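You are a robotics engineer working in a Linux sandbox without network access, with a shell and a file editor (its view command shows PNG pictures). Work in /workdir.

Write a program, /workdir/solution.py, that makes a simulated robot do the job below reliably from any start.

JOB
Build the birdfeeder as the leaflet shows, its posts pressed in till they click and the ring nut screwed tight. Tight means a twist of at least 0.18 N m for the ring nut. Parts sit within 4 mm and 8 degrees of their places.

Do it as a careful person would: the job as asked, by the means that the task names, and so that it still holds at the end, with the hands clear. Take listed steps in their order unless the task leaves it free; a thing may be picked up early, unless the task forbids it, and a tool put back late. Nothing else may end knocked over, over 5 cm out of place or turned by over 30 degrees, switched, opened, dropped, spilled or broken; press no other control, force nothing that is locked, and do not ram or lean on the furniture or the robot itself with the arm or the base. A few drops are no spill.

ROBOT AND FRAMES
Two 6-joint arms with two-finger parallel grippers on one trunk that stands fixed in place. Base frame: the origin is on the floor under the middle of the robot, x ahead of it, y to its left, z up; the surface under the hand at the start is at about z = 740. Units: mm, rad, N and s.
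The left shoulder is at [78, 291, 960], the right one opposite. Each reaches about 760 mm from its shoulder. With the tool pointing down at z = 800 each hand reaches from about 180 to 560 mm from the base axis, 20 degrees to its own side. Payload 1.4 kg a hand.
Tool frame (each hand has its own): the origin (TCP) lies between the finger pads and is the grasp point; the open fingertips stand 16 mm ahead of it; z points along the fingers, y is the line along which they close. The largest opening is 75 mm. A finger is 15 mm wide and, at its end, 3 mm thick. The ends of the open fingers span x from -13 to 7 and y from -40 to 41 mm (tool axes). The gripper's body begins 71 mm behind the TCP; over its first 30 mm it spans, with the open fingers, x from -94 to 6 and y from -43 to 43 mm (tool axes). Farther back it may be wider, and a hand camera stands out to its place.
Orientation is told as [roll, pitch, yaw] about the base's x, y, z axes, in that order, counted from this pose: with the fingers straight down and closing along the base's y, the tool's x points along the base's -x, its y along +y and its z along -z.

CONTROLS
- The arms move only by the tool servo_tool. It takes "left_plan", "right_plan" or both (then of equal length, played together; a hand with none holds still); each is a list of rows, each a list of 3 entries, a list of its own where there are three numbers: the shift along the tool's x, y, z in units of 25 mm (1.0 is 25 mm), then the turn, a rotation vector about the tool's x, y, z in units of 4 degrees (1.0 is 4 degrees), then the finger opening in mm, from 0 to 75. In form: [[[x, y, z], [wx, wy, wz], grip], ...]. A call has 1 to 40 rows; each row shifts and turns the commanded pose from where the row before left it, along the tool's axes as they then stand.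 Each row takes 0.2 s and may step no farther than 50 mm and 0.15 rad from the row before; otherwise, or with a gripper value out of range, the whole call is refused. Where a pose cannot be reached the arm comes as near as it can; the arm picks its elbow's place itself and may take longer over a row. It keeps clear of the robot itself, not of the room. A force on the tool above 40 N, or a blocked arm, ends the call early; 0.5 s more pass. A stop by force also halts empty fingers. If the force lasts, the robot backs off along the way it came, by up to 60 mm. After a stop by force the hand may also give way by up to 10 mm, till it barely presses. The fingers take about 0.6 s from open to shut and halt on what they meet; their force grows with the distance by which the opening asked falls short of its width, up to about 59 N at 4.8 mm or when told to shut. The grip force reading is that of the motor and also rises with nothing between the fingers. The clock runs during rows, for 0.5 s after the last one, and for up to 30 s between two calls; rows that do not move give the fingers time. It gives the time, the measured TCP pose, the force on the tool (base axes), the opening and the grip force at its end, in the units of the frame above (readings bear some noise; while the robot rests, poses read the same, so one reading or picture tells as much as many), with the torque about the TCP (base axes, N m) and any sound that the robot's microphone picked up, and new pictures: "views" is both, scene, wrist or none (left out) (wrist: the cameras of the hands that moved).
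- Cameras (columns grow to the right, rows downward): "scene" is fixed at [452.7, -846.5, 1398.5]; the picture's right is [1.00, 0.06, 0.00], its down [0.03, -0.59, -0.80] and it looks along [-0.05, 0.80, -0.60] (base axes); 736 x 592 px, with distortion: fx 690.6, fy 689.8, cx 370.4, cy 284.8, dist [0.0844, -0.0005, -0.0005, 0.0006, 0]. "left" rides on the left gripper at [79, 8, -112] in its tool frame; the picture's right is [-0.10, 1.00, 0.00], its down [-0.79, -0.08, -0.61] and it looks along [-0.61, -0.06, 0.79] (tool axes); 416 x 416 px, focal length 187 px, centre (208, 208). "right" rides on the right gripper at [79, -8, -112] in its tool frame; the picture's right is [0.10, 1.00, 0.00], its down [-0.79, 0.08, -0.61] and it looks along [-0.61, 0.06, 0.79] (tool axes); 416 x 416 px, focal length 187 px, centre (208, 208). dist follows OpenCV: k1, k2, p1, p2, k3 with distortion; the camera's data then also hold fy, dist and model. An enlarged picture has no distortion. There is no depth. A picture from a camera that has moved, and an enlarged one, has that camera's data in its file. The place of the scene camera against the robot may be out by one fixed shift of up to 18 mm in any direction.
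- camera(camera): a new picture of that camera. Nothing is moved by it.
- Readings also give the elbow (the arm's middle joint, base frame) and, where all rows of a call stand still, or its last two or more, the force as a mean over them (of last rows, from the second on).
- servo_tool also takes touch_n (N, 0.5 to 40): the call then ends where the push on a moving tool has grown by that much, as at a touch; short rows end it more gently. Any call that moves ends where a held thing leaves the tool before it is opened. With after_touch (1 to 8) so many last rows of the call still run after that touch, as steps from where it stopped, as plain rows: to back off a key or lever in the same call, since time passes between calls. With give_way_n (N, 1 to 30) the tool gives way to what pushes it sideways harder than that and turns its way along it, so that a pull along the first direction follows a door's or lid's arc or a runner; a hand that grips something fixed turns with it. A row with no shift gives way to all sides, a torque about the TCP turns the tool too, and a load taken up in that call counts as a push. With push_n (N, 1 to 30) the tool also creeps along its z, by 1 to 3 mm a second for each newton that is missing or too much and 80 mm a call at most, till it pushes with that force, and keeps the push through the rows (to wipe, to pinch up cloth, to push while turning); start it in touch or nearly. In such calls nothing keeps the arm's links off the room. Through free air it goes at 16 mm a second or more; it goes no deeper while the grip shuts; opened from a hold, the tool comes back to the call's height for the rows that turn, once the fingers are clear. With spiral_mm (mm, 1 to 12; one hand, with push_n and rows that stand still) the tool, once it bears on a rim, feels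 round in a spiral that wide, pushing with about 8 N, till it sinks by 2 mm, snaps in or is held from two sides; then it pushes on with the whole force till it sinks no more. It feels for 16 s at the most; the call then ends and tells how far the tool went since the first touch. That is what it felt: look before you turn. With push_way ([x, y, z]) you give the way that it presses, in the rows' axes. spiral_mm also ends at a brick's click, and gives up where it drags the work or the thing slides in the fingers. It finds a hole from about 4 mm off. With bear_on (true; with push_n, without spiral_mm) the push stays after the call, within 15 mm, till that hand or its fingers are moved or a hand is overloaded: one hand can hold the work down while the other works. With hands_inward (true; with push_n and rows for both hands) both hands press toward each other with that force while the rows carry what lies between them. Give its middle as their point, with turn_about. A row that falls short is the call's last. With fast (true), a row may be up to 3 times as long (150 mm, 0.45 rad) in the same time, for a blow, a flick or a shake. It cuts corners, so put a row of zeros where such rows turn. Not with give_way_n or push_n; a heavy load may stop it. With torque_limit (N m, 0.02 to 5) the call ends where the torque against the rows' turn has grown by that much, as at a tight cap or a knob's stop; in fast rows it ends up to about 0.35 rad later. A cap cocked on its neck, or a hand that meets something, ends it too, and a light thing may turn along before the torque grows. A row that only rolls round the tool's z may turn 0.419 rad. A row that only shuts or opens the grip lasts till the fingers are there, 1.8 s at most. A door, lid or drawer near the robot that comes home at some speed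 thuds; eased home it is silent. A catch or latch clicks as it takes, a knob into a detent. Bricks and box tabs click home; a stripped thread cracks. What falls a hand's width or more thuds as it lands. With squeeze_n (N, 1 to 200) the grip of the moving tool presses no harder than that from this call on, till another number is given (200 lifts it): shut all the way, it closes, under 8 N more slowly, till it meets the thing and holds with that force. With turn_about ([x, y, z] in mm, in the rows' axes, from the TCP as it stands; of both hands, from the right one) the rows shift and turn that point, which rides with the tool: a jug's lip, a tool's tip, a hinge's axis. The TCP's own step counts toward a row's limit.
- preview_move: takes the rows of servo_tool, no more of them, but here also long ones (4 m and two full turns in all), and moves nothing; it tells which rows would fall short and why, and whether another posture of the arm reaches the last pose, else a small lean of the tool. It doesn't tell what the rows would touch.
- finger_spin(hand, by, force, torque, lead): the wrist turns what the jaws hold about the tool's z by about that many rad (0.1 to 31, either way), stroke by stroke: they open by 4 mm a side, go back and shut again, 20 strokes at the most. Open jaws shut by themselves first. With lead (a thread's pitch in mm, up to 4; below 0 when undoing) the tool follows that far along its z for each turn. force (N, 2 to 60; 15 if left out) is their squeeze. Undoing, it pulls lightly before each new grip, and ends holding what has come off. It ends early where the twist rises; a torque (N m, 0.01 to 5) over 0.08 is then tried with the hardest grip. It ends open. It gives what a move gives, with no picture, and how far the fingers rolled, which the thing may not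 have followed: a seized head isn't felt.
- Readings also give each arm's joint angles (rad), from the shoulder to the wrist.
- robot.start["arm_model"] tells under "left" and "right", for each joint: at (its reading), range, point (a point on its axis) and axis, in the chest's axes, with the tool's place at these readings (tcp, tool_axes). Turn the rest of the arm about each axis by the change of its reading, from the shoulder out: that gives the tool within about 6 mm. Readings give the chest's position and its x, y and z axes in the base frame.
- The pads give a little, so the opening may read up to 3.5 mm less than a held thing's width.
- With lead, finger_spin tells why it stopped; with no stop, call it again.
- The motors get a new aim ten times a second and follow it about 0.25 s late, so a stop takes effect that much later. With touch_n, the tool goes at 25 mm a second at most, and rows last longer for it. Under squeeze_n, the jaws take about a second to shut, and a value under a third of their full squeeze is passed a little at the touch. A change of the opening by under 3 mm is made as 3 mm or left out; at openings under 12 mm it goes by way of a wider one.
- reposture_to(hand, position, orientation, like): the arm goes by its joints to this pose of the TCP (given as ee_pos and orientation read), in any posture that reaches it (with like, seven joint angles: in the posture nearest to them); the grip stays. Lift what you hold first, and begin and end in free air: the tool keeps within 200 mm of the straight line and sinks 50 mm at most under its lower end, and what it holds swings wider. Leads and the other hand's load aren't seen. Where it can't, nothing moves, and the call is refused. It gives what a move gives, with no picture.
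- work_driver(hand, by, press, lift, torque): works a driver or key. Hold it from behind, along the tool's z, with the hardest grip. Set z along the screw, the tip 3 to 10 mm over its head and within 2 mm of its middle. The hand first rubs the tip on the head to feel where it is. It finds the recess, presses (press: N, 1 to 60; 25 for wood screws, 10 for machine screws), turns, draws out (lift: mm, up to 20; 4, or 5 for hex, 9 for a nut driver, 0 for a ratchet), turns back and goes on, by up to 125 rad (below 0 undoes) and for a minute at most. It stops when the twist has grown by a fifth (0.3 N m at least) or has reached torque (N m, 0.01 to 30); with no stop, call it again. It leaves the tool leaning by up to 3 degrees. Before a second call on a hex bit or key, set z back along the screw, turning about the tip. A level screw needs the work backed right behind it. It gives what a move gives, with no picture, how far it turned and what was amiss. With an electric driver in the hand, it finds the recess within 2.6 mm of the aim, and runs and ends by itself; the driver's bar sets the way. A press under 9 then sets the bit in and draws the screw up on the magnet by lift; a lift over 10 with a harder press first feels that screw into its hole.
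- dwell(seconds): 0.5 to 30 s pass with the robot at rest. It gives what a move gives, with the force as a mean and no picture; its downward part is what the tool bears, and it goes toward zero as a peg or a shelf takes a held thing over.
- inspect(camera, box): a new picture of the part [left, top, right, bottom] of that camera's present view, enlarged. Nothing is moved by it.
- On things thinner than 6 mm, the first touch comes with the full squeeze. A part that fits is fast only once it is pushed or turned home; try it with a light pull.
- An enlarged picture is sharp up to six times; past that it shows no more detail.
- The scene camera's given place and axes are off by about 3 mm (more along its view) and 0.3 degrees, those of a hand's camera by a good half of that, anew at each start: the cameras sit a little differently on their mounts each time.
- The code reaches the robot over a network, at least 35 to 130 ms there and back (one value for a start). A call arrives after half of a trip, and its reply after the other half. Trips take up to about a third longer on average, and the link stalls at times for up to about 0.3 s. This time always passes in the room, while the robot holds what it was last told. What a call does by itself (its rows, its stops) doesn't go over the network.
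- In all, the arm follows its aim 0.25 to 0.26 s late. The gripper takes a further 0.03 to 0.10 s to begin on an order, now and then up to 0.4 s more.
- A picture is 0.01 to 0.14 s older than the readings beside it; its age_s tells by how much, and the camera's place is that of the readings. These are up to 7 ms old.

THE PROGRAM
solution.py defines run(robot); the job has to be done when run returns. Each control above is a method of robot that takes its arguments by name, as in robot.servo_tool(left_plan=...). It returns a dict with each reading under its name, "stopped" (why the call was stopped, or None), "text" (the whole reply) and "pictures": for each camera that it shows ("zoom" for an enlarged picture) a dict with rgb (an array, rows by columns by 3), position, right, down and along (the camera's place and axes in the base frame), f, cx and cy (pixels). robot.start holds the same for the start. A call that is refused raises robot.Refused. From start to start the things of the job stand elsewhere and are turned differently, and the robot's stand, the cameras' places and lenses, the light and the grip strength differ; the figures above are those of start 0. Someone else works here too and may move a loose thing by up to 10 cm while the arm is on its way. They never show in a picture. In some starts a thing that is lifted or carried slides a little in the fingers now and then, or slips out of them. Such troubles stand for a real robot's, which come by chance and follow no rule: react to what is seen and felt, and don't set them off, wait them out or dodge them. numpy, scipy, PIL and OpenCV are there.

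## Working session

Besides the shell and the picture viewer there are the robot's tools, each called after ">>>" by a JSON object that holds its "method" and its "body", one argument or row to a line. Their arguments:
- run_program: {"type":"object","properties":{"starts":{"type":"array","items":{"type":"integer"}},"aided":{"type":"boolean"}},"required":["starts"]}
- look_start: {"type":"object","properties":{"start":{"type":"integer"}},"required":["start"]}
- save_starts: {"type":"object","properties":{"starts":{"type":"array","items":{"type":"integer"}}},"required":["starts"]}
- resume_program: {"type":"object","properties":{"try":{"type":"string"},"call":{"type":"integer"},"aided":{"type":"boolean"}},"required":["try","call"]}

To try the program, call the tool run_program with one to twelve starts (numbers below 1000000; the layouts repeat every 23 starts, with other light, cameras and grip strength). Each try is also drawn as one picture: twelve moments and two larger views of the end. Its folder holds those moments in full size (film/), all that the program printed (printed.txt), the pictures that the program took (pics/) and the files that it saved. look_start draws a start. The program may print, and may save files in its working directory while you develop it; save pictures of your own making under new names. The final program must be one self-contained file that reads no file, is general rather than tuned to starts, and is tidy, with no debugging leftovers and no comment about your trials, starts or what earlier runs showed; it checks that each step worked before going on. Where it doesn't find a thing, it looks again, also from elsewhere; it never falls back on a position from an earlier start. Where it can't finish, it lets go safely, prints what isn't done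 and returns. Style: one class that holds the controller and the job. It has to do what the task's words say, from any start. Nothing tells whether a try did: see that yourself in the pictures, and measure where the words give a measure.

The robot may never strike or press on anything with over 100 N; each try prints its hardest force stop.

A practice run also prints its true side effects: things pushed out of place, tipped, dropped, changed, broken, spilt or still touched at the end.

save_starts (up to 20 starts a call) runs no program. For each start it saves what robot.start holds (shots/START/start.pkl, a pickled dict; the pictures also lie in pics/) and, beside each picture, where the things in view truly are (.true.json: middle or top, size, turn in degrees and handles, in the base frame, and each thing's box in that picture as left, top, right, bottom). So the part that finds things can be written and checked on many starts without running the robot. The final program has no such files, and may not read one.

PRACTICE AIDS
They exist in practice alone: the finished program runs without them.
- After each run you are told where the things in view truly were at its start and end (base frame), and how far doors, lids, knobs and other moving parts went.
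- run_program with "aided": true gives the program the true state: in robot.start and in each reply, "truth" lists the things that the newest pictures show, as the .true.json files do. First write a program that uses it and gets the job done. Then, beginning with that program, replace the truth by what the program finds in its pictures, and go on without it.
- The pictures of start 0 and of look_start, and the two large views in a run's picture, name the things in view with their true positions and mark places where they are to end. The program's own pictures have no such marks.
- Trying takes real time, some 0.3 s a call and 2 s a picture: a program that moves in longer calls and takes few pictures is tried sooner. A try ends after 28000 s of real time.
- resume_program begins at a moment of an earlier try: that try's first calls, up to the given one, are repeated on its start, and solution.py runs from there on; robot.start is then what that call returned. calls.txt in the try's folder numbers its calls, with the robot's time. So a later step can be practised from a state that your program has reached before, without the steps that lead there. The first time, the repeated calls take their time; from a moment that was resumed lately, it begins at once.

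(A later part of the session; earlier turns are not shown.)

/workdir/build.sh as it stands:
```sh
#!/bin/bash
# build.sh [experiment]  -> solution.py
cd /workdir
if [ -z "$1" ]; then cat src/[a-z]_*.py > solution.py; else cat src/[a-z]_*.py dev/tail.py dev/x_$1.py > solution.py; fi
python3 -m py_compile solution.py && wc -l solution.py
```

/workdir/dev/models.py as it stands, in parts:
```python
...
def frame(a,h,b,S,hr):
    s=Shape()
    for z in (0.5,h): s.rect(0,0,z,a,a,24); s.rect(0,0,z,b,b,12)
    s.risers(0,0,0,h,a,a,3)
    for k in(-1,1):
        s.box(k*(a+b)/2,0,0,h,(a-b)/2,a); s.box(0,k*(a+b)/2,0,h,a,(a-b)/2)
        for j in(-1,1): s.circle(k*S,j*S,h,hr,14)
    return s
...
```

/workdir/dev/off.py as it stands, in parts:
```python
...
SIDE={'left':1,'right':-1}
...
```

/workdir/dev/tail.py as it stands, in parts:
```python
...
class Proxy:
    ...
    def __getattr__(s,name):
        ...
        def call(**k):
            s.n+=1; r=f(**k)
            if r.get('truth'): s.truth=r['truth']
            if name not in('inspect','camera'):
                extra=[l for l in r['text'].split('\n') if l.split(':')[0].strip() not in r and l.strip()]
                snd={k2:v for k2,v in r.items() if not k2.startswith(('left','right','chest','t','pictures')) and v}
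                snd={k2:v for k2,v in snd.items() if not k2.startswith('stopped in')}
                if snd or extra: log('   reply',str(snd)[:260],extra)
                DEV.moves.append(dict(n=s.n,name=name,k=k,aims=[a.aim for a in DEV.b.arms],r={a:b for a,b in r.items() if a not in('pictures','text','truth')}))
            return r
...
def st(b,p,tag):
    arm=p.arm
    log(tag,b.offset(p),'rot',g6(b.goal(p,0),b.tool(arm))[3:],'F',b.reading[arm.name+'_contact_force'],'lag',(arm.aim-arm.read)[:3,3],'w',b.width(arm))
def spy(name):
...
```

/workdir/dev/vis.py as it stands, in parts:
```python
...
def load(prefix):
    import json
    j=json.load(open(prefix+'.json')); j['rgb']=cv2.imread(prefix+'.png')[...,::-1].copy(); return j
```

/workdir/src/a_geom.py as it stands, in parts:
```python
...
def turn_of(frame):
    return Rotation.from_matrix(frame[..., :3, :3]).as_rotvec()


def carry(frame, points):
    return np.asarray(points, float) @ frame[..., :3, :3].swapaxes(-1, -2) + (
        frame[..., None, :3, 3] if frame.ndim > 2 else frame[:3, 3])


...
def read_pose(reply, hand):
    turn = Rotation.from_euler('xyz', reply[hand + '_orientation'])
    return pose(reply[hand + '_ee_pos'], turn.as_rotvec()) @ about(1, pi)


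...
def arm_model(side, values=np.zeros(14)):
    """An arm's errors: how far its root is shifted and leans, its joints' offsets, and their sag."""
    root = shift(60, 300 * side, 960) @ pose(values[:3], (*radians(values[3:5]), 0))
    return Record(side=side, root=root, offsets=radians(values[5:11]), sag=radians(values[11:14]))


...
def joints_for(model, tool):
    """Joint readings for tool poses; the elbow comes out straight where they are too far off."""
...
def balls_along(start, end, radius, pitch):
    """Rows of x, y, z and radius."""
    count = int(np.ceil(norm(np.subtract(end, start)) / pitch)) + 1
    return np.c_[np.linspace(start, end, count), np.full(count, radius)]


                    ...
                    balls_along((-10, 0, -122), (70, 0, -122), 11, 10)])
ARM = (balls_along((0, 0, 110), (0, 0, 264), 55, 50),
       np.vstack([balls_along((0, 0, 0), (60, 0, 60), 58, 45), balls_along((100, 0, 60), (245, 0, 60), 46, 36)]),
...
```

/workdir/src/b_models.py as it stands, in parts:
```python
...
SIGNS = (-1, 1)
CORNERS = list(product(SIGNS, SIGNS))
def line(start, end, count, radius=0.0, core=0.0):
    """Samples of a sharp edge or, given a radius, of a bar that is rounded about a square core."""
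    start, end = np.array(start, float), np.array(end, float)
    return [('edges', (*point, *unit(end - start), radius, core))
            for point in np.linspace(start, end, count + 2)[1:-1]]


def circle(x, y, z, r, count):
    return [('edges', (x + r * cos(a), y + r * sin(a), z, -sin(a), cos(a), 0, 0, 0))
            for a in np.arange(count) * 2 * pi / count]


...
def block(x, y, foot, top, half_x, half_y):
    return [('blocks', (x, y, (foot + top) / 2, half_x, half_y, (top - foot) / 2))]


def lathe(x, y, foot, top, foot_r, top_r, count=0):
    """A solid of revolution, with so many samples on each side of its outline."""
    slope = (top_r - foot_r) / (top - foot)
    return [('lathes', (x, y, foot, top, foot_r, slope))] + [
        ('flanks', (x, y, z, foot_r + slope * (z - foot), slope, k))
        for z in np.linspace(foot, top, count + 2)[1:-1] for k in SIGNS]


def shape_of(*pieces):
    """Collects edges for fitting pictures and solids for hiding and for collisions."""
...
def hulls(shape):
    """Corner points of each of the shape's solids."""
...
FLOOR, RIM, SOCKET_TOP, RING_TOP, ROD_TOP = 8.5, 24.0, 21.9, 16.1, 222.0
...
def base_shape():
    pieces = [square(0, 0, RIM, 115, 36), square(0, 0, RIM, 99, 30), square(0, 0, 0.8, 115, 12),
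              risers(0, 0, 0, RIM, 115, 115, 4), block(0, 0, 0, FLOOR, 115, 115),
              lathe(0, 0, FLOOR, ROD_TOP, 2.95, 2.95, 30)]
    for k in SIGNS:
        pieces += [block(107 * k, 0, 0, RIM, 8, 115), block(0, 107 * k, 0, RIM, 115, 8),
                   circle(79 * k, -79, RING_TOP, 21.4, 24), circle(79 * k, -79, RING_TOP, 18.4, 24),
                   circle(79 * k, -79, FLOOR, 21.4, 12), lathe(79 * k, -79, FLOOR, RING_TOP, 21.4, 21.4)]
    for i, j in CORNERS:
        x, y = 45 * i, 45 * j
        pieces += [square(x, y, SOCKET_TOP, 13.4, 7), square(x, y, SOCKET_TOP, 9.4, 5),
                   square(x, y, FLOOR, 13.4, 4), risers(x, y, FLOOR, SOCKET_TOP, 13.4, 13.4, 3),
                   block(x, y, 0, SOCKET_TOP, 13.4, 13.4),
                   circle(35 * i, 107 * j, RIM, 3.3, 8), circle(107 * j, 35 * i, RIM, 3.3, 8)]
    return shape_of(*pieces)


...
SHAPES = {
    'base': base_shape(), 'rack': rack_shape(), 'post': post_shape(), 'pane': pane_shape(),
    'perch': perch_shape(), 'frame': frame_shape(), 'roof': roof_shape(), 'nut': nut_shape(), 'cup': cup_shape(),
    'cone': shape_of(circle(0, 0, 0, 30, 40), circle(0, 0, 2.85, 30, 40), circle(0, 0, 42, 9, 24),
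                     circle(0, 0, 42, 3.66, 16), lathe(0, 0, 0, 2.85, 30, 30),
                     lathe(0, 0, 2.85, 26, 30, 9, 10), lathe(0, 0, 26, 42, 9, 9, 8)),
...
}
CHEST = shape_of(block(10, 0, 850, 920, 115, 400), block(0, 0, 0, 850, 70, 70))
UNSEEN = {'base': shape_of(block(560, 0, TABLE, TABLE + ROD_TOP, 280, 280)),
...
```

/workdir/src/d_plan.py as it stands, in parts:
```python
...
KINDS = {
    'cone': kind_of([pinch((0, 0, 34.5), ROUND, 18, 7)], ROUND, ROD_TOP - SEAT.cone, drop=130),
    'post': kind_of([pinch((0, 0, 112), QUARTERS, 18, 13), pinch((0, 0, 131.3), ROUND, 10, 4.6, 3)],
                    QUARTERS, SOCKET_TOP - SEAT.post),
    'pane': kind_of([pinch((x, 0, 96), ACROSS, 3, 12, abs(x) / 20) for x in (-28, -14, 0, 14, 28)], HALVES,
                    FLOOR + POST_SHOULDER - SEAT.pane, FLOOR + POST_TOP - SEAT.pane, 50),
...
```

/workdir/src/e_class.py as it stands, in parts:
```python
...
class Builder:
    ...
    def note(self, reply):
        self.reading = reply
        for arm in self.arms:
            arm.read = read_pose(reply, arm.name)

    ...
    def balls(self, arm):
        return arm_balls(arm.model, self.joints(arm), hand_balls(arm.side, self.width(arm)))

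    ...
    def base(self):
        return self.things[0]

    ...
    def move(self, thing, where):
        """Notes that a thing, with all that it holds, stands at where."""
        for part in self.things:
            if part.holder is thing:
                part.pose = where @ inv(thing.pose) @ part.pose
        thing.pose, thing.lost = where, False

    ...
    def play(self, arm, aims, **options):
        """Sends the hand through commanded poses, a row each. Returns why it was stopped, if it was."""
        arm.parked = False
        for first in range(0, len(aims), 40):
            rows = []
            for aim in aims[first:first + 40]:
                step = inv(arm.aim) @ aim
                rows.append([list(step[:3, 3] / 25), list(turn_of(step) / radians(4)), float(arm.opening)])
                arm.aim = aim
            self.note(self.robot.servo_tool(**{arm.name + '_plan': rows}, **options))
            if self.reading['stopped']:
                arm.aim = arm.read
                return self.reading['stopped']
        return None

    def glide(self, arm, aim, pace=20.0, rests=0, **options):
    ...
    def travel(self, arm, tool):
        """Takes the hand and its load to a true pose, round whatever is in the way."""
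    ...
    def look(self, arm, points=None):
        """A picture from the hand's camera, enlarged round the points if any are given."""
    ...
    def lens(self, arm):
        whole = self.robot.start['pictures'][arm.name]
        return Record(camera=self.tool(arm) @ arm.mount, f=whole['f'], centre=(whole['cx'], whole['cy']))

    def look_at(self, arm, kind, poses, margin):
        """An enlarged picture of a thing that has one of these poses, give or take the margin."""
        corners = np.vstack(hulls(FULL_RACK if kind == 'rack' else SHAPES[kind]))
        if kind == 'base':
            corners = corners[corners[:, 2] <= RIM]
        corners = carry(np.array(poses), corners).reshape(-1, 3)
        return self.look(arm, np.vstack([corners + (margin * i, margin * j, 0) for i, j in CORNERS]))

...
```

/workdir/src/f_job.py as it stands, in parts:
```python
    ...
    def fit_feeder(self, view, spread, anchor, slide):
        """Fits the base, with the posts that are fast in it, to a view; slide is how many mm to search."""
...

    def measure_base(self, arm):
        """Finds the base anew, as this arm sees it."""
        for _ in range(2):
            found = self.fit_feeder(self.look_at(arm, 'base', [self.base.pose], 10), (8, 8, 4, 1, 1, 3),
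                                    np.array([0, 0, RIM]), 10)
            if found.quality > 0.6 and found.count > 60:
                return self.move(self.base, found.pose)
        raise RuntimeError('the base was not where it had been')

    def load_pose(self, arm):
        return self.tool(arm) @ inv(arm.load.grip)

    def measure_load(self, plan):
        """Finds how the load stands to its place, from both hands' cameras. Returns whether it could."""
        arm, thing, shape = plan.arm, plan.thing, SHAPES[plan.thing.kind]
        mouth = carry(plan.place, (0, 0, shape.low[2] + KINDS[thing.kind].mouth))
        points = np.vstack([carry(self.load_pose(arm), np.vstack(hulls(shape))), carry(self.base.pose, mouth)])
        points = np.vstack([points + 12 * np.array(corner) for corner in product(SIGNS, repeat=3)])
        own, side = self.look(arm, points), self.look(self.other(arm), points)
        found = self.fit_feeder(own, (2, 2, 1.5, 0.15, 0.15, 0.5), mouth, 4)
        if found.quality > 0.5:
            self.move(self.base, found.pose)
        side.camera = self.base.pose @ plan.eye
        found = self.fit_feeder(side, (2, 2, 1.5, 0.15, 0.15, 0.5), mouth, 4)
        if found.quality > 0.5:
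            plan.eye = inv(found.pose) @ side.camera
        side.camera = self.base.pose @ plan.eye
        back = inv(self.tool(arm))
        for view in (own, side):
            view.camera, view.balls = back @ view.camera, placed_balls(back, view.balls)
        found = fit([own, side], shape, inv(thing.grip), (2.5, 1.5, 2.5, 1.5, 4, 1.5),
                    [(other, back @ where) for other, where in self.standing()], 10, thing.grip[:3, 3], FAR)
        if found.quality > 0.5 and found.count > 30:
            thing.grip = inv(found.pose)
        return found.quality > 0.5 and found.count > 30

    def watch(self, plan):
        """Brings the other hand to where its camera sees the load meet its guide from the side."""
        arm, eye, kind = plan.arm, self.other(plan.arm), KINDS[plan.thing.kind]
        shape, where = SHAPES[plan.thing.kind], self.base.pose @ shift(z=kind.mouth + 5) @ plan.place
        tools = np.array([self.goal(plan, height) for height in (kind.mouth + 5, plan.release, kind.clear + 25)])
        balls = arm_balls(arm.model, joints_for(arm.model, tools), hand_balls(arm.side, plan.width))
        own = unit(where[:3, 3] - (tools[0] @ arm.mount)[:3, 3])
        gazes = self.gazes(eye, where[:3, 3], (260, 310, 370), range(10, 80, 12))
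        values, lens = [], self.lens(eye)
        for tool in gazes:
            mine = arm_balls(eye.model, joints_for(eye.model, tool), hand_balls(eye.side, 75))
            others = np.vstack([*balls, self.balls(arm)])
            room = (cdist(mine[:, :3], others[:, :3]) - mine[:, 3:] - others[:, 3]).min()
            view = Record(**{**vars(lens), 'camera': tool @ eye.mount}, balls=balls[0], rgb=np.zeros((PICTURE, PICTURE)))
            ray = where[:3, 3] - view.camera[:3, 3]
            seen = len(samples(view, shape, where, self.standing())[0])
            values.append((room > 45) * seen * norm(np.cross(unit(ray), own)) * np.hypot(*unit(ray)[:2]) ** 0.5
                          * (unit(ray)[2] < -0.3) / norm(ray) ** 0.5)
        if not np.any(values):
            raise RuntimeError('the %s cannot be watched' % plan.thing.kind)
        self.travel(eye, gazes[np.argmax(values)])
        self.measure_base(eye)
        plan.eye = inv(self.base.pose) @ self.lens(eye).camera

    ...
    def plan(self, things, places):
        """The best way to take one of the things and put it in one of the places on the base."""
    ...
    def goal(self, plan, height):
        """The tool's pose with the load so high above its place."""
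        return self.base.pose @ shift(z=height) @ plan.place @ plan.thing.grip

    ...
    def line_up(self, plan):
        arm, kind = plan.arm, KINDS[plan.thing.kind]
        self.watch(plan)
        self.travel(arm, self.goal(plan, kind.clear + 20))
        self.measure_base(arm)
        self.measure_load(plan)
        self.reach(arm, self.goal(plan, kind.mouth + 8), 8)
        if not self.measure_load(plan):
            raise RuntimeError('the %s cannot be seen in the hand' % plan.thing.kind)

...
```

```bash
cd /workdir; python3 - <<'EOF'
def sub(f,a,b,n=1):
    s=open(f).read(); assert s.count(a)>=1,(f,a); open(f,'w').write(s.replace(a,b))
sub('src/a_geom.py','ARM = (balls_along((0, 0, 110), (0, 0, 264), 55, 50),','ARM = (balls_along((0, 0, 170), (0, 0, 264), 55, 50),')
sub('src/b_models.py','CHEST = shape_of(block(10, 0, 850, 920, 115, 400), block(0, 0, 0, 850, 70, 70))','CHEST = shape_of(block(10, 0, 850, 920, 115, 400), block(0, 0, 0, 850, 70, 70),\n                 *(lathe(60, 300 * k, 900, 1000, 75, 75) for k in SIGNS))')
sub('src/b_models.py','              lathe(0, 0, FLOOR, ROD_TOP, 2.95, 2.95, 30)]','              lathe(0, 0, FLOOR, 180, 2.95, 2.95, 28), lathe(0, 0, 180, ROD_TOP, 2.95, 2.95, 24),\n              circle(0, 0, ROD_TOP, 2.7, 8)]')
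sub('src/e_class.py','''            rows = []
            for aim in aims[first:first + 40]:
                step = inv(arm.aim) @ aim
                rows.append([list(step[:3, 3] / 25), list(turn_of(step) / radians(4)), float(arm.opening)])
                arm.aim = aim
            self.note(self.robot.servo_tool(**{arm.name + '_plan': rows}, **options))
            if self.reading['stopped']:
                arm.aim = arm.read
                return self.reading['stopped']
        return None
''','''            poses = np.array([arm.aim, *aims[first:first + 40]])
            rows = [[list(step[:3, 3] / 25), list(turn_of(step) / radians(4)), float(arm.opening)]
                    for step in inv(poses[:-1]) @ poses[1:]]
            try:
                self.note(self.robot.servo_tool(**{arm.name + '_plan': rows}, **options))
            except self.robot.Refused as refusal:
                raise RuntimeError(str(refusal)) from None
            arm.aim = poses[-1]
            if self.reading['stopped'] or 'out of reach' in self.reading['text']:
                arm.aim = arm.read
                return True
        return False
''')
sub('src/e_class.py',"Returns why it was stopped, if it was.","Returns whether it was stopped short.")
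sub('src/f_job.py','''    def measure_base(self, arm):
        """Finds the base anew, as this arm sees it."""
        for _ in range(2):
            found = self.fit_feeder(self.look_at(arm, 'base', [self.base.pose], 10), (8, 8, 4, 1, 1, 3),
                                    np.array([0, 0, RIM]), 10)
            if found.quality > 0.6 and found.count > 60:
                return self.move(self.base, found.pose)
        raise RuntimeError('the base was not where it had been')
''','''    def measure_base(self, arm, point):
        """Finds the base anew as this arm sees it, with most care for a point in the base's frame."""
        points = np.array([(125 * i, 125 * j, 10) for i, j in CORNERS] + [point + (0, 0, 20)])
        found = self.fit_feeder(self.look(arm, carry(self.base.pose, points)), (8, 8, 4, 1, 1, 3), point, 10)
        if found.quality < 0.6 or found.count < 50:
            raise RuntimeError('the base was not where it had been')
        self.move(self.base, found.pose)
''')
sub('src/f_job.py','''        mouth = carry(plan.place, (0, 0, shape.low[2] + KINDS[thing.kind].mouth))
        points = np.vstack([carry(self.load_pose(arm), np.vstack(hulls(shape))), carry(self.base.pose, mouth)])
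''','''        mouth = plan.mouth
        points = np.vstack([carry(self.load_pose(arm), np.vstack(hulls(shape))),
                            carry(self.base.pose, mouth - (0, 0, 20))])
''')
sub('src/f_job.py',"        self.measure_base(eye)\n","        self.measure_base(eye, plan.mouth)\n")
sub('src/f_job.py',"""        self.watch(plan)
        self.travel(arm, self.goal(plan, kind.clear + 20))
        self.measure_base(arm)
""","""        plan.mouth = carry(plan.place, (0, 0, SHAPES[plan.thing.kind].low[2] + kind.mouth))
        self.travel(arm, self.goal(plan, kind.clear + 20))
        self.watch(plan)
        self.measure_base(arm, plan.mouth)
""")
sub('src/f_job.py',"            others = np.vstack([*balls, self.balls(arm)])\n            room = (cdist(mine[:, :3], others[:, :3]) - mine[:, 3:] - others[:, 3]).min()","            room = (cdist(mine[:, :3], others[:, :3]) - mine[:, 3:] - others[:, 3]).min()")
sub('src/f_job.py',"        values, lens = [], self.lens(eye)\n","        values, lens, others = [], self.lens(eye), np.vstack(balls)\n")
sub('dev/tail.py',"snd={k2:v for k2,v in r.items() if not k2.startswith(('left','right','chest','t','pictures')) and v}","snd={k2:v for k2,v in r.items() if (not k2.startswith(('left','right','chest','t','pictures')) or 'reach' in k2 or 'slip' in k2 or 'slid' in k2) and v}")
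EOF
./build.sh job
```

```text
1548 solution.py
```

>>> {"method": "run_program", "body": {
  "starts": [0,1,2]
}}

```text
start 0: the program ran to its end; ended at 508 s after 344 calls; force stops 0; side effects: none; picture: runs/020_start0/film.png
truly, at the start (base frame, mm): birdfeeder base middle [435.0, 100.0, 851.0], turned -90.0 degrees; seed cone middle [310.0, 356.0, 761.0], turned 91.0 degrees; amber pane middle [468.0, -137.0, 798.0], turned -91.0 degrees; bird perch middle [251.0, -178.0, 761.0], turned -146.0 degrees; amber pane middle [467.0, -261.0, 798.0], turned -91.0 degrees; bird perch middle [589.0, 35.0, 761.0], turned -104.0 degrees; amber pane middle [416.0, -137.0, 798.0], turned -91.0 degrees; bird perch middle [252.0, 0.0, 761.0], turned -43.0 degrees; amber pane middle [415.0, -261.0, 798.0], turned -91.0 degrees; bird perch middle [654.0, -365.0, 761.0], turned -112.0 degrees; jelly cup middle [609.0, 178.0, 753.0], turned 144.0 degrees; jelly cup middle [259.0, 202.0, 753.0], turned -123.0 degrees; top frame middle [291.0, 491.0, 746.0], turned -169.0 degrees; birdfeeder roof middle [606.0, 424.0, 773.0], turned -77.0 degrees; roof washer middle [252.0, 98.0, 742.0], turned 177.0 degrees; corner post middle [526.0, -95.0, 812.0], turned -91.0 degrees
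truly, at the end (base frame, mm): birdfeeder base middle [437.0, 102.0, 851.0], turned -90.0 degrees; seed cone middle [437.0, 102.0, 769.0], turned 166.0 degrees; amber pane middle [468.0, -137.0, 798.0], turned -91.0 degrees; bird perch middle [251.0, -178.0, 761.0], turned -146.0 degrees; amber pane middle [467.0, -261.0, 798.0], turned -91.0 degrees; bird perch middle [589.0, 35.0, 761.0], turned -104.0 degrees; amber pane middle [416.0, -137.0, 798.0], turned -91.0 degrees; bird perch middle [252.0, 0.0, 761.0], turned -43.0 degrees; amber pane middle [415.0, -261.0, 798.0], turned -91.0 degrees; bird perch middle [654.0, -365.0, 761.0], turned -112.0 degrees; jelly cup middle [609.0, 178.0, 753.0], turned 144.0 degrees; jelly cup middle [259.0, 202.0, 753.0], turned -123.0 degrees; top frame middle [291.0, 491.0, 746.0], turned -169.0 degrees; birdfeeder roof middle [606.0, 424.0, 773.0], turned -77.0 degrees; roof washer middle [252.0, 98.0, 742.0], turned 177.0 degrees; corner post middle [482.0, 147.0, 816.0], turned 180.0 degrees

start 1: the program ran to its end; ended at 368 s after 250 calls; force stops 0; side effects: birds post is still touched; picture: runs/020_start1/film.png
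truly, at the start (base frame, mm): birdfeeder base middle [513.0, 71.0, 851.0], turned -102.0 degrees; seed cone middle [531.0, 294.0, 761.0], turned -78.0 degrees; amber pane middle [523.0, -183.0, 798.0], turned -90.0 degrees; bird perch middle [415.0, -94.0, 761.0], turned -174.0 degrees; amber pane middle [523.0, -307.0, 798.0], turned -90.0 degrees; bird perch middle [513.0, -497.0, 761.0], turned 49.0 degrees; amber pane middle [471.0, -183.0, 798.0], turned -90.0 degrees; bird perch middle [651.0, -195.0, 761.0], turned 116.0 degrees; amber pane middle [471.0, -307.0, 798.0], turned -90.0 degrees; bird perch middle [315.0, -86.0, 761.0], turned -103.0 degrees; jelly cup middle [318.0, 60.0, 753.0], turned 82.0 degrees; jelly cup middle [390.0, 266.0, 753.0], turned 48.0 degrees; top frame middle [362.0, 489.0, 746.0], turned -22.0 degrees; birdfeeder roof middle [603.0, 452.0, 773.0], turned 88.0 degrees; roof washer middle [329.0, 297.0, 742.0], turned 50.0 degrees; corner post middle [580.0, -140.0, 812.0], turned -90.0 degrees
truly, at the end (base frame, mm): birdfeeder base middle [514.0, 71.0, 851.0], turned -102.0 degrees; seed cone middle [513.0, 71.0, 769.0], turned -99.0 degrees; amber pane middle [523.0, -183.0, 798.0], turned -90.0 degrees; bird perch middle [415.0, -94.0, 761.0], turned -174.0 degrees; amber pane middle [523.0, -307.0, 798.0], turned -90.0 degrees; bird perch middle [513.0, -497.0, 761.0], turned 49.0 degrees; amber pane middle [471.0, -183.0, 798.0], turned -90.0 degrees; bird perch middle [651.0, -195.0, 761.0], turned 116.0 degrees; amber pane middle [471.0, -307.0, 798.0], turned -90.0 degrees; bird perch middle [315.0, -86.0, 761.0], turned -103.0 degrees; jelly cup middle [318.0, 60.0, 753.0], turned 82.0 degrees; jelly cup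 middle [390.0, 266.0, 753.0], turned 48.0 degrees; top frame middle [362.0, 489.0, 746.0], turned -22.0 degrees; birdfeeder roof middle [603.0, 452.0, 773.0], turned 88.0 degrees; roof washer middle [329.0, 297.0, 742.0], turned 50.0 degrees; corner post middle [567.0, 106.0, 816.0], turned -102.0 degrees
EXC

start 2: the program ran to its end; ended at 534 s after 360 calls; force stops 0; side effects: none; picture: runs/020_start2/film.png
truly, at the start (base frame, mm): birdfeeder base middle [464.0, 138.0, 851.0], turned 79.0 degrees; seed cone middle [528.0, 373.0, 761.0], turned -154.0 degrees; amber pane middle [473.0, -83.0, 798.0], turned -90.0 degrees; bird perch middle [262.0, -297.0, 761.0], turned 49.0 degrees; amber pane middle [473.0, -207.0, 798.0], turned -90.0 degrees; bird perch middle [665.0, -298.0, 761.0], turned 84.0 degrees; amber pane middle [421.0, -83.0, 798.0], turned -90.0 degrees; bird perch middle [261.0, -111.0, 761.0], turned -34.0 degrees; amber pane middle [421.0, -207.0, 798.0], turned -90.0 degrees; bird perch middle [268.0, 27.0, 761.0], turned 42.0 degrees; jelly cup middle [233.0, 116.0, 753.0], turned 2.0 degrees; jelly cup middle [408.0, 349.0, 753.0], turned -97.0 degrees; top frame middle [293.0, 463.0, 746.0], turned 171.0 degrees; birdfeeder roof middle [526.0, 541.0, 773.0], turned -102.0 degrees; roof washer middle [263.0, 173.0, 742.0], turned -168.0 degrees; corner post middle [530.0, -40.0, 812.0], turned -90.0 degrees
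truly, at the end (base frame, mm): birdfeeder base middle [471.0, 141.0, 851.0], turned 79.0 degrees; seed cone middle [471.0, 142.0, 769.0], turned -76.0 degrees; amber pane middle [472.0, -83.0, 798.0], turned -90.0 degrees; bird perch middle [262.0, -297.0, 761.0], turned 49.0 degrees; amber pane middle [472.0, -207.0, 798.0], turned -90.0 degrees; bird perch middle [665.0, -298.0, 761.0], turned 84.0 degrees; amber pane middle [420.0, -83.0, 798.0], turned -90.0 degrees; bird perch middle [261.0, -111.0, 761.0], turned -34.0 degrees; amber pane middle [420.0, -207.0, 798.0], turned -90.0 degrees; bird perch middle [268.0, 27.0, 761.0], turned 42.0 degrees; jelly cup middle [233.0, 116.0, 753.0], turned 2.0 degrees; jelly cup middle [408.0, 349.0, 753.0], turned -97.0 degrees; top frame middle [293.0, 463.0, 746.0], turned 171.0 degrees; birdfeeder roof middle [526.0, 541.0, 773.0], turned -102.0 degrees; roof washer middle [263.0, 173.0, 742.0], turned -168.0 degrees; corner post middle [524.0, 177.0, 816.0], turned 169.0 degrees
```

```bash
cd /workdir; for s in 0 1 2; do echo == $s; grep -E 'CHECK|Error|RAISED|reply|plan [lr]' runs/020_start$s/log.txt | cut -c1-200 | head -30; done
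```

```text
== 0
[116 182s 169w] CHECKPOINT survey
[116 182s 170w]   plan left v4.7 [315.81 356.54] 134/-25/0 -> [0. 0.] -150/-25/0 rel 54.94117647058823 grip [-2.94  2.94 44.51]
[137 218s 205w] CHECKPOINT lined cone
[147 238s 223w] CHECKPOINT placed cone
[147 238s 223w]   plan left v12.4 [523.06 -92.83] 0/54/0 -> [-45.  45.] -90/54/0 rel 0.0 grip [ -3.81   0.   113.91]
[166 270s 258w] CHECKPOINT lined post
[182 288s 287w]    reply {'heard': 'snap'} []
[193 303s 312w] CHECKPOINT placed post
[193 303s 312w]   plan right v13.1 [ 522.82 -162.83] 0/35/0 -> [45. 45.] 89/34/0 rel 0.0 grip [ -2.46   0.   116.12]
[212 331s 345w] CHECKPOINT lined post
[220 341s 362w]    reply {'heard': 'snap'} []
[230 355s 385w] CHECKPOINT placed post
[230 355s 386w]   plan right v13.1 [ 522.57 -232.83] 0/35/0 -> [ 45. -45.] 0/35/0 rel 0.0 grip [ -2.46   0.   116.12]
[249 384s 421w] CHECKPOINT lined post
[259 396s 441w]    reply {'heard': 'snap'} []
[270 412s 466w] CHECKPOINT placed post
[270 412s 466w]   plan right v12.7 [ 522.33 -302.83] 0/45/0 -> [-45. -45.] 0/44/0 rel 0.0 grip [ -3.18   0.   115.26]
[289 442s 506w] CHECKPOINT lined post
[333 492s 576w]    reply {'heard': 'snap'} []
[344 508s 601w] CHECKPOINT placed post
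== 1
[122 184s 169w] CHECKPOINT survey
[122 184s 170w]   plan left v4.1 [533.99 290.11] -73/55/0 -> [0. 0.] -87/55/0 rel 82.41176470588238 grip [-1.37  5.12 42.39]
[141 210s 197w] CHECKPOINT lined cone
[152 229s 218w] CHECKPOINT placed cone
[152 229s 218w]   plan left v7.9 [ 577.14 -140.56] -44/65/0 -> [-45.  45.] -57/65/0 rel 0.0 grip [ -4.46   4.46 139.81]
[174 260s 248w] CHECKPOINT lined post
[183 271s 264w]    reply {'heard': 'snap'} []
[195 288s 285w] CHECKPOINT placed post
[195 288s 285w]   plan right v12.7 [ 577.21 -210.56] 0/45/0 -> [45. 45.] 76/45/0 rel 0.0 grip [ -3.18   0.   115.26]
[218 318s 318w] CHECKPOINT lined post
[229 332s 340w]    reply {'heard': 'snap'} []
[239 346s 363w] CHECKPOINT placed post
[239 346s 363w]   plan right v12.0 [ 577.28 -280.56] 0/65/0 -> [-45. -45.] -12/65/0 rel 0.0 grip [ -4.32   0.   112.11]
[250 368s 390w] watch RAISED the post cannot be watched
[250 368s 390w] line_up RAISED the post cannot be watched
    raise RuntimeError('the %s cannot be watched' % plan.thing.kind)
RuntimeError: the post cannot be watched
[250 368s 390w] CHECKPOINT exc
== 2
[110 187s 173w] CHECKPOINT survey
[110 187s 174w]   plan left v6.6 [523.44 376.37] -41/55/0 -> [0. 0.] 34/55/0 rel 0.0 grip [-3.77  3.77 42.36]
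[129 214s 203w] CHECKPOINT lined cone
[140 238s 229w] CHECKPOINT placed cone
[140 238s 229w]   plan left v12.5 [528.39 -40.13] 0/35/0 -> [ 45. -45.] -99/35/0 rel 0.0 grip [ -2.46  -0.   116.12]
[163 271s 264w] CHECKPOINT lined post
[182 293s 300w]    reply {'heard': 'snap'} []
[193 308s 323w] CHECKPOINT placed post
[193 308s 323w]   plan right v12.7 [ 528.32 -110.13] 0/45/0 -> [-45. -45.] 79/44/0 rel 0.0 grip [ -3.18   0.   115.26]
[212 336s 358w] CHECKPOINT lined post
[242 372s 415w]    reply {'heard': 'snap'} []
[251 385s 436w] CHECKPOINT placed post
[251 385s 437w]   plan left v11.7 [ 528.25 -180.13] -90/65/0 -> [45. 45.] -10/65/0 rel 0.0 grip [  0.     4.32 112.11]
[274 422s 488w] CHECKPOINT lined post
[298 450s 534w]    reply {'heard': 'snap'} []
[308 466s 559w] CHECKPOINT placed post
[308 466s 560w]   plan right v13.1 [ 528.17 -250.13] 0/35/0 -> [-45.  45.] -10/34/0 rel 0.0 grip [ -2.46   0.   116.12]
[330 496s 593w] CHECKPOINT lined post
[348 518s 626w]    reply {'heard': 'snap'} []
[360 534s 654w] CHECKPOINT placed post
```

```bash
cd /workdir; f(){ grep -v 'fit ' $1 | sed -n "/^\[$2 .*CHECKPOINT lined/,/heard/p" | grep -v measure_load | sed -E 's/ [0-9]+s [0-9]+w//; s/ w [0-9.]+$//; s/  +/ /g' | cut -c1-130; }; f runs/020_start0/log.txt 166;  f runs/020_start0/log.txt 289; grep -A8 heard runs/020_start0/log.txt | head -10 | sed -E 's/ [0-9]+s [0-9]+w//; s/ w [0-9.]+$//; s/  +/ /g'| cut -c1-130
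```

```text
[166] CHECKPOINT lined post
[166] enter 
[167] creep<settle [-1.07 -1.9 16.05] rot [ 0.13 0.09 -0.11] F [-2.9, -0.4, 0.2] lag [ 2.09 -2.3 0.39]
[168] creep<settle [-0.01 0.08 15.55] rot [ 0.21 -0.07 -0.27] F [-4.7, -1.2, -0.6] lag [ 2.13 -1.92 0.68]
[169] glide<enter [ 1.65 -0.28 13.17] rot [-0.68 0.1 -0.07] F [-0.7, 2.9, 9.5] lag [ 2.13 -1.92 -5.96]
[170] glide<reach [ 0.64 -1.91 17.41] rot [-0.34 0.17 -0.1 ] F [1.2, 0.1, -2.7] lag [ 1.58 -0.01 0.98]
[172] seen True [-1.59 0.14 16.39] rot [-0.35 0.25 0.22] F [1.2, 0.1, -2.7] lag [-0.29 -0.07 1.8 ]
[173] creep<settle [-0.25 -1.97 18.47] rot [-0.09 -0.16 0.02] F [4.1, 1.1, 0.0] lag [ 1.98 -0.51 -0.7 ]
[174] creep<settle [-1.05 0.45 17.35] rot [ 0.15 -0.26 0.05] F [-2.7, 0.0, -0.4] lag [ 2.02 -1.27 -2.12]
[175] creep<settle [-0.8 0.41 14.53] rot [ 0.12 0.13 -0.05] F [-0.8, 1.2, 0.8] lag [ 1.36 -1.82 -0.85]
[176] creep<settle [-0.7 0.48 14.66] rot [ 0.06 0.09 -0.01] F [-1.9, -0.1, 0.7] lag [ 0.73 -2.37 0.36]
[177] creep<settle [ 0.21 0.67 15.66] rot [ 0.13 0.03 -0.08] F [3.0, 0.9, 0.0] lag [-0.01 -1.91 0.56]
[178] glide<enter [ 0.48 -1.65 8.21] rot [0.13 0.44 0.04] F [0.1, 0.7, 2.1] lag [ 1.59 -1.61 -1.3 ]
[178] -> None
[178] lower 
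[179] glide<reach [ 0.16 -2.24 0.85] rot [-0.15 0.4 0.14] F [2.7, 2.3, 4.1] lag [ 1.44 -0.16 -3.86]
[179] -> None
[179] press 
[180] creep<press [-0.41 -2.2 0.06] rot [-0.5 0.49 0.16] F [1.2, 1.7, 6.9] lag [ 0.16 1.86 -8.23]
[181] creep<press [-1.02 -2.62 -0.93] rot [-0.34 0.51 0.34] F [2.5, 2.3, 11.0] lag [ 0.26 5.42 -12.78]
[182] reply {'heard': 'snap'} []
[289] CHECKPOINT lined post
[289] enter 
[290] creep<settle [-0.48 -1.55 16.16] rot [ 0.18 0.37 -0.03] F [-2.5, -6.6, -0.3] lag [-0.16 -0.89 -2.2 ]
[291] creep<settle [-0.43 -0.42 16.06] rot [-0.09 0.1 -0.28] F [-2.2, -5.9, -0.5] lag [ 0.04 -1.51 -2.37]
[292] creep<settle [ 0.16 -0.03 12.67] rot [ 0.05 -0.14 -0.23] F [2.8, 6.1, -1.2] lag [ 0.32 -1.39 0.85]
[293] creep<settle [ 0.65 0.63 15.39] rot [-0.23 -0.12 0.24] F [-0.2, 0.0, -1.4] lag [-0.06 -1.19 1.37]
[294] creep<settle [ 0.64 0.52 16.49] rot [-0.23 -0.11 0.12] F [-1.8, -4.3, -1.8] lag [-0.35 -1. 0.8 ]
[295] glide<enter [ 3.65 1.33 12.94] rot [-0.91 -0.46 0.21] F [0.7, 4.2, 7.5] lag [-0.45 0.6 -5.69]
[296] glide<reach [-0.88 1.91 20.28] rot [-0.26 -0.4 0.24] F [-0.4, 2.7, -0.2] lag [-1.08 -1.36 -1.87]
[298] seen True [-2.48 -0.32 19.67] rot [-0.35 -0.2 0.57] F [-0.4, 2.7, -0.2] lag [-1.42 -1.59 -1.8 ]
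[299] creep<settle [ 2.09 -1.84 13.79] rot [-0.55 0.29 0.13] F [2.2, 6.2, 1.7] lag [-0.2 -0.73 0.32]
[300] creep<settle [ 0.11 -0.44 15.27] rot [ 0.23 0.32 -0.25] F [-1.7, -2.8, -1.5] lag [-0.42 -0.2 0.96]
[301] creep<settle [-0.67 -1.68 15.06] rot [ 0.37 0.19 -0.02] F [0.7, 2.1, -0.7] lag [ 0.86 -0.16 1.79]
[302] creep<settle [-5.04 1.22 19.75] rot [ 0.9 -0.16 0.04] F [-2.7, -4.9, -1.5] lag [-0.05 -3.29 -2.08]
[303] creep<settle [ 2.72 -1.15 13.7 ] rot [-0.41 0.04 0.18] F [-1.6, -5.4, -0.8] lag [ 1.01 -1.48 0.18]
[304] glide<enter [ 3.45 0.11 12.33] rot [-0.77 -0.33 0.25] F [0.3, 2.7, 6.7] lag [ 0.51 -1.48 -5.72]
[305] glide<reach [-1.26 1.13 17.57] rot [-0.02 -0.05 0.01] F [1.3, 4.9, -0.9] lag [-1.01 -1.3 0.83]
[307] seen True [-1.38 1.46 17.31] rot [-0.2 0.07 0.01] F [1.3, 4.9, -0.9] lag [-1.65 -1.63 0.75]
[308] creep<settle [ 2.47 -1.98 15.26] rot [-0.63 0.32 0.13] F [2.9, 6.1, 0.7] lag [-0.34 -0.51 1.37]
[309] creep<settle [-0.21 -0.24 17.84] rot [ 0.1 -0.16 0.11] F [-1.4, -4.1, -0.5] lag [ 0.18 -0.54 -0.55]
[310] creep<settle [-0.12 0.29 15.95] rot [ 0.22 -0.17 0.06] F [0.1, 1.3, -0.5] lag [ 0.24 -0.22 -0.59]
[311] glide<enter [-0.37 0.92 11.66] rot [ 0.43 -0.43 0.2 ] F [0.4, 3.4, 8.6] lag [ 0.14 -0.12 -5.84]
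[312] glide<reach [-0.25 0.02 16.14] rot [ 0.03 -0.03 -0.09] F [-1.6, -2.7, -1.7] lag [ 0.05 -0.24 2.26]
[314] seen True [-0.02 0.95 16.55] rot [-0. 0.08 -0.22] F [-1.6, -2.7, -1.7] lag [-0.63 -0.34 1.51]
[315] creep<settle [-1.55 0.21 18.29] rot [ 0.2 -0.04 -0.08] F [1.4, 2.7, 1.7] lag [-0.76 -1.45 -0.9 ]
[316] creep<settle [ 1.6 -1.36 14.51] rot [-0.34 0.25 -0.19] F [2.8, 5.7, 0.8] lag [ 0.09 -0.57 0.49]
[317] creep<settle [ 0.57 0.02 14.92] rot [-0.19 0.11 0.2 ] F [2.4, 7.2, -0.9] lag [-0.16 -0.4 1.49]
[318] creep<settle [-0.17 -0.64 15.31] rot [-0.12 -0.01 0.29] F [1.9, 5.5, 0.5] lag [ 0.51 -0.8 2.08]
[319] creep<settle [ 0.53 -0.74 15.91] rot [-0.12 -0.01 0.29] F [3.0, 5.9, -0.7] lag [ 1.27 -0.5 2.08]
[320] glide<enter [ 0.99 0.74 11.33] rot [ 0.15 -0.15 -0.11] F [0.5, 5.4, 5.0] lag [ 0.07 0.4 -2.84]
[321] glide<reach [-2.21 0.67 20.39] rot [ 0.26 -0.22 0.01] F [-2.1, -6.5, -1.7] lag [-0.23 -1.65 -2.01]
[323] seen True [-1.77 1.92 21.54] rot [ 0.28 -0.29 -0.09] F [-2.1, -6.5, -1.7] lag [-0.82 -1.63 -2.05]
[324] creep<settle [ 2.23 -0.72 15.31] rot [-0.43 0.14 -0.05] F [1.0, 2.0, 0.9] lag [-0.4 -0.32 -1.44]
[325] creep<settle [ 1.4 -0.58 15.41] rot [-0.27 0.12 0. ] F [-1.6, -2.8, -0.6] lag [-0.07 0.53 -0.93]
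[326] creep<settle [ 0.65 0.14 16.3 ] rot [-0.15 0.11 -0.11] F [-2.9, -4.6, -1.0] lag [-0.43 0.88 -1.32]
[327] creep<settle [-0.39 0.49 16.29] rot [-0.08 -0.01 -0.14] F [-2.3, -4.7, -0.4] lag [-0.91 0.31 -1.71]
[328] creep<settle [-0.45 -0.36 13.6 ] rot [ 0.12 -0.03 0.3 ] F [2.7, 6.1, -0.2] lag [-0.51 0. 0.59]
[329] glide<enter [0.39 0.09 7.01] rot [ 0.11 -0.15 0.3 ] F [1.2, 3.3, 0.5] lag [-0.71 0.7 -0.01]
[329] -> None
[329] lower 
[330] glide<reach [0.52 0.23 0.1 ] rot [-0.25 -0.11 0.1 ] F [-4.3, -7.5, 2.4] lag [-0.01 0.07 -3.09]
[330] -> None
[330] press 
[331] creep<press [ 0.76 0.29 -0.59] rot [-0.32 0.01 0.13] F [0.2, 3.0, 9.0] lag [-4.12 -1.74 -8.42]
[332] creep<press [ 1.06 -0.14 -1.79] rot [-0.56 0.03 0.35] F [-0.5, 2.3, 12.0] lag [ -7.14 -3.5 -12.88]
[333] reply {'heard': 'snap'} []
[182] reply {'heard': 'snap'} []
[182] creep<press [-1.65 -2.9 -2.52] rot [-0.22 0.46 0.44] F [2.3, 2.4, 15.0] lag [ -0.43 8.73 -16.4 ]
[183] creep<press [-1.87 -2.63 -3.47] rot [-0.17 0.53 0.35] F [1.2, 2.7, 16.5] lag [ -2.63 12.24 -20.44]
[184] creep<press [-1.37 -3.07 -3.88] rot [-0.16 0.5 0.23] F [-0.9, 1.5, 19.4] lag [ -2.95 16.25 -24.84]
[185] creep<press [-1.29 -3.51 -4.68] rot [-0.1 0.93 0.19] F [-5.1, 1.3, 22.3] lag [ -4.23 20. -28.84]
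[186] creep<press [-1.7 -3.87 -5.35] rot [-0.09 0.87 0.29] F [-3.4, 2.4, 24.8] lag [ -2.32 22.96 -32.78]
[187] creep<press [-1.77 -4.62 -7.52] rot [-0.01 1.11 0.25] F [-4.7, 1.8, 26.6] lag [ -1.41 26.51 -35.2 ]
[188] creep<press [ -2.41 -6.68 -10.19] rot [0.07 1.41 0.24] F [-4.0, 0.8, 28.4] lag [ 1.88 29.28 -36.98]
[189] glide<press [ 2.77 -1.69 -0.1 ] rot [-1.05 0.3 0.08] F [2.6, 2.3, 1.5] lag [ 1.04 0.74 -2.76]
--
```

```bash
cd /workdir; cat > /tmp/hy.py <<'EOF'
exec(open('/workdir/dev/off.py').read())
import matplotlib; matplotlib.use('Agg'); import matplotlib.pyplot as plt
fig,ax=plt.subplots(3,6,figsize=(18,9))
for s in range(3):
  M=pickle.load(open(f'runs/020_start{s}/moves.pkl','rb'))
  for i,h in enumerate(SIDE):
    m0=arm_model(SIDE[h]); L=[m for m in M if h+'_plan' in m['k']]
    q=np.array([joints_for(m0,read_pose(m['r'],h)) for m in L]); a=np.array([joints_for(m0,m['aims'][i]) for m in L])
    da=np.diff(a,axis=0)*1e3; lag=(q-a)[1:]*1e3; ok=(np.abs(da).max(1)<60)&np.array([abs(m['r'][h+'_contact_force'][2])<3.5 for m in L[1:]])
    for j in range(6):
        ax[s,j].plot(da[ok,j],lag[ok,j],'.',color='br'[i],ms=5); ax[s,j].set_xlim(-30,30); ax[s,j].set_ylim(-25,25); ax[s,j].grid(True)
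plt.tight_layout(); plt.savefig('/tmp/m.png',dpi=75)
EOF
python3 /tmp/hy.py
```

```text
Traceback (most recent call last):
  File "/tmp/hy.py", line 2, in <module>
    import matplotlib; matplotlib.use('Agg'); import matplotlib.pyplot as plt
    ^^^^^^^^^^^^^^^^^
ModuleNotFoundError: No module named 'matplotlib'
```

View /tmp/m.png

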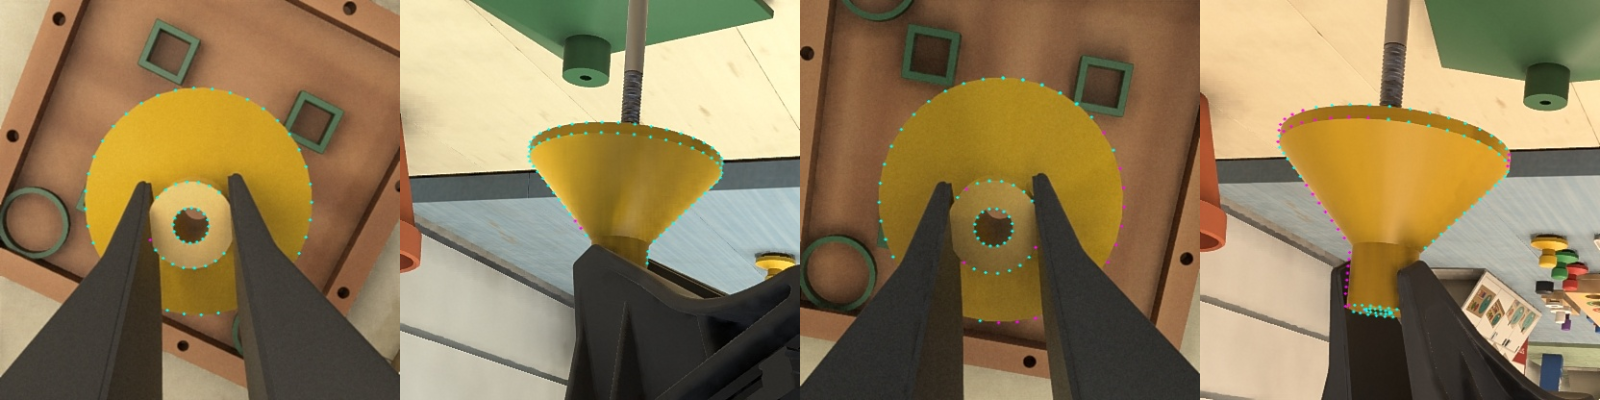

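```bash
cd /workdir; cat >> dev/off.py <<'EOF'
def scatter(sets,xl,yl,size=250):
    im=np.full((size,size,3),255,np.uint8); f=lambda x,y:(int((x/xl+1)*size/2),int((1-y/yl)*size/2))
    for g in np.arange(-100,101,10): cv2.line(im,f(g,-yl),f(g,yl),(0,0,0) if g==0 else (220,)*3); cv2.line(im,f(-xl,g),f(xl,g),(0,0,0) if g==0 else (220,)*3)
    for (X,Y),c in zip(sets,((255,0,0),(0,0,255),(0,150,0))):
        for x,y in zip(X,Y): cv2.circle(im,f(x,y),2,c,-1)
    return cv2.copyMakeBorder(im,2,2,2,2,0)
EOF
cat > /tmp/hy.py <<'EOF'
exec(open('/workdir/dev/off.py').read())
rows=[]
for s in range(3):
  M=pickle.load(open(f'runs/020_start{s}/moves.pkl','rb')); S=[]
  for i,h in enumerate(SIDE):
    m0=arm_model(SIDE[h]); L=[m for m in M if h+'_plan' in m['k']]
    q=np.array([joints_for(m0,read_pose(m['r'],h)) for m in L]); a=np.array([joints_for(m0,m['aims'][i]) for m in L])
    da=np.diff(a,axis=0)*1e3; lag=(q-a)[1:]*1e3; ok=(np.abs(da).max(1)<60)&np.array([abs(m['r'][h+'_contact_force'][2])<3.5 for m in L[1:]])
    S.append((da[ok],lag[ok]))
  rows.append(np.hstack([scatter([(d[:,j],l[:,j]) for d,l in S],35,25) for j in range(6)]))
cv2.imwrite('/tmp/m.png',np.vstack(rows))
EOF
python3 /tmp/hy.py
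```

```text
(no output)
```

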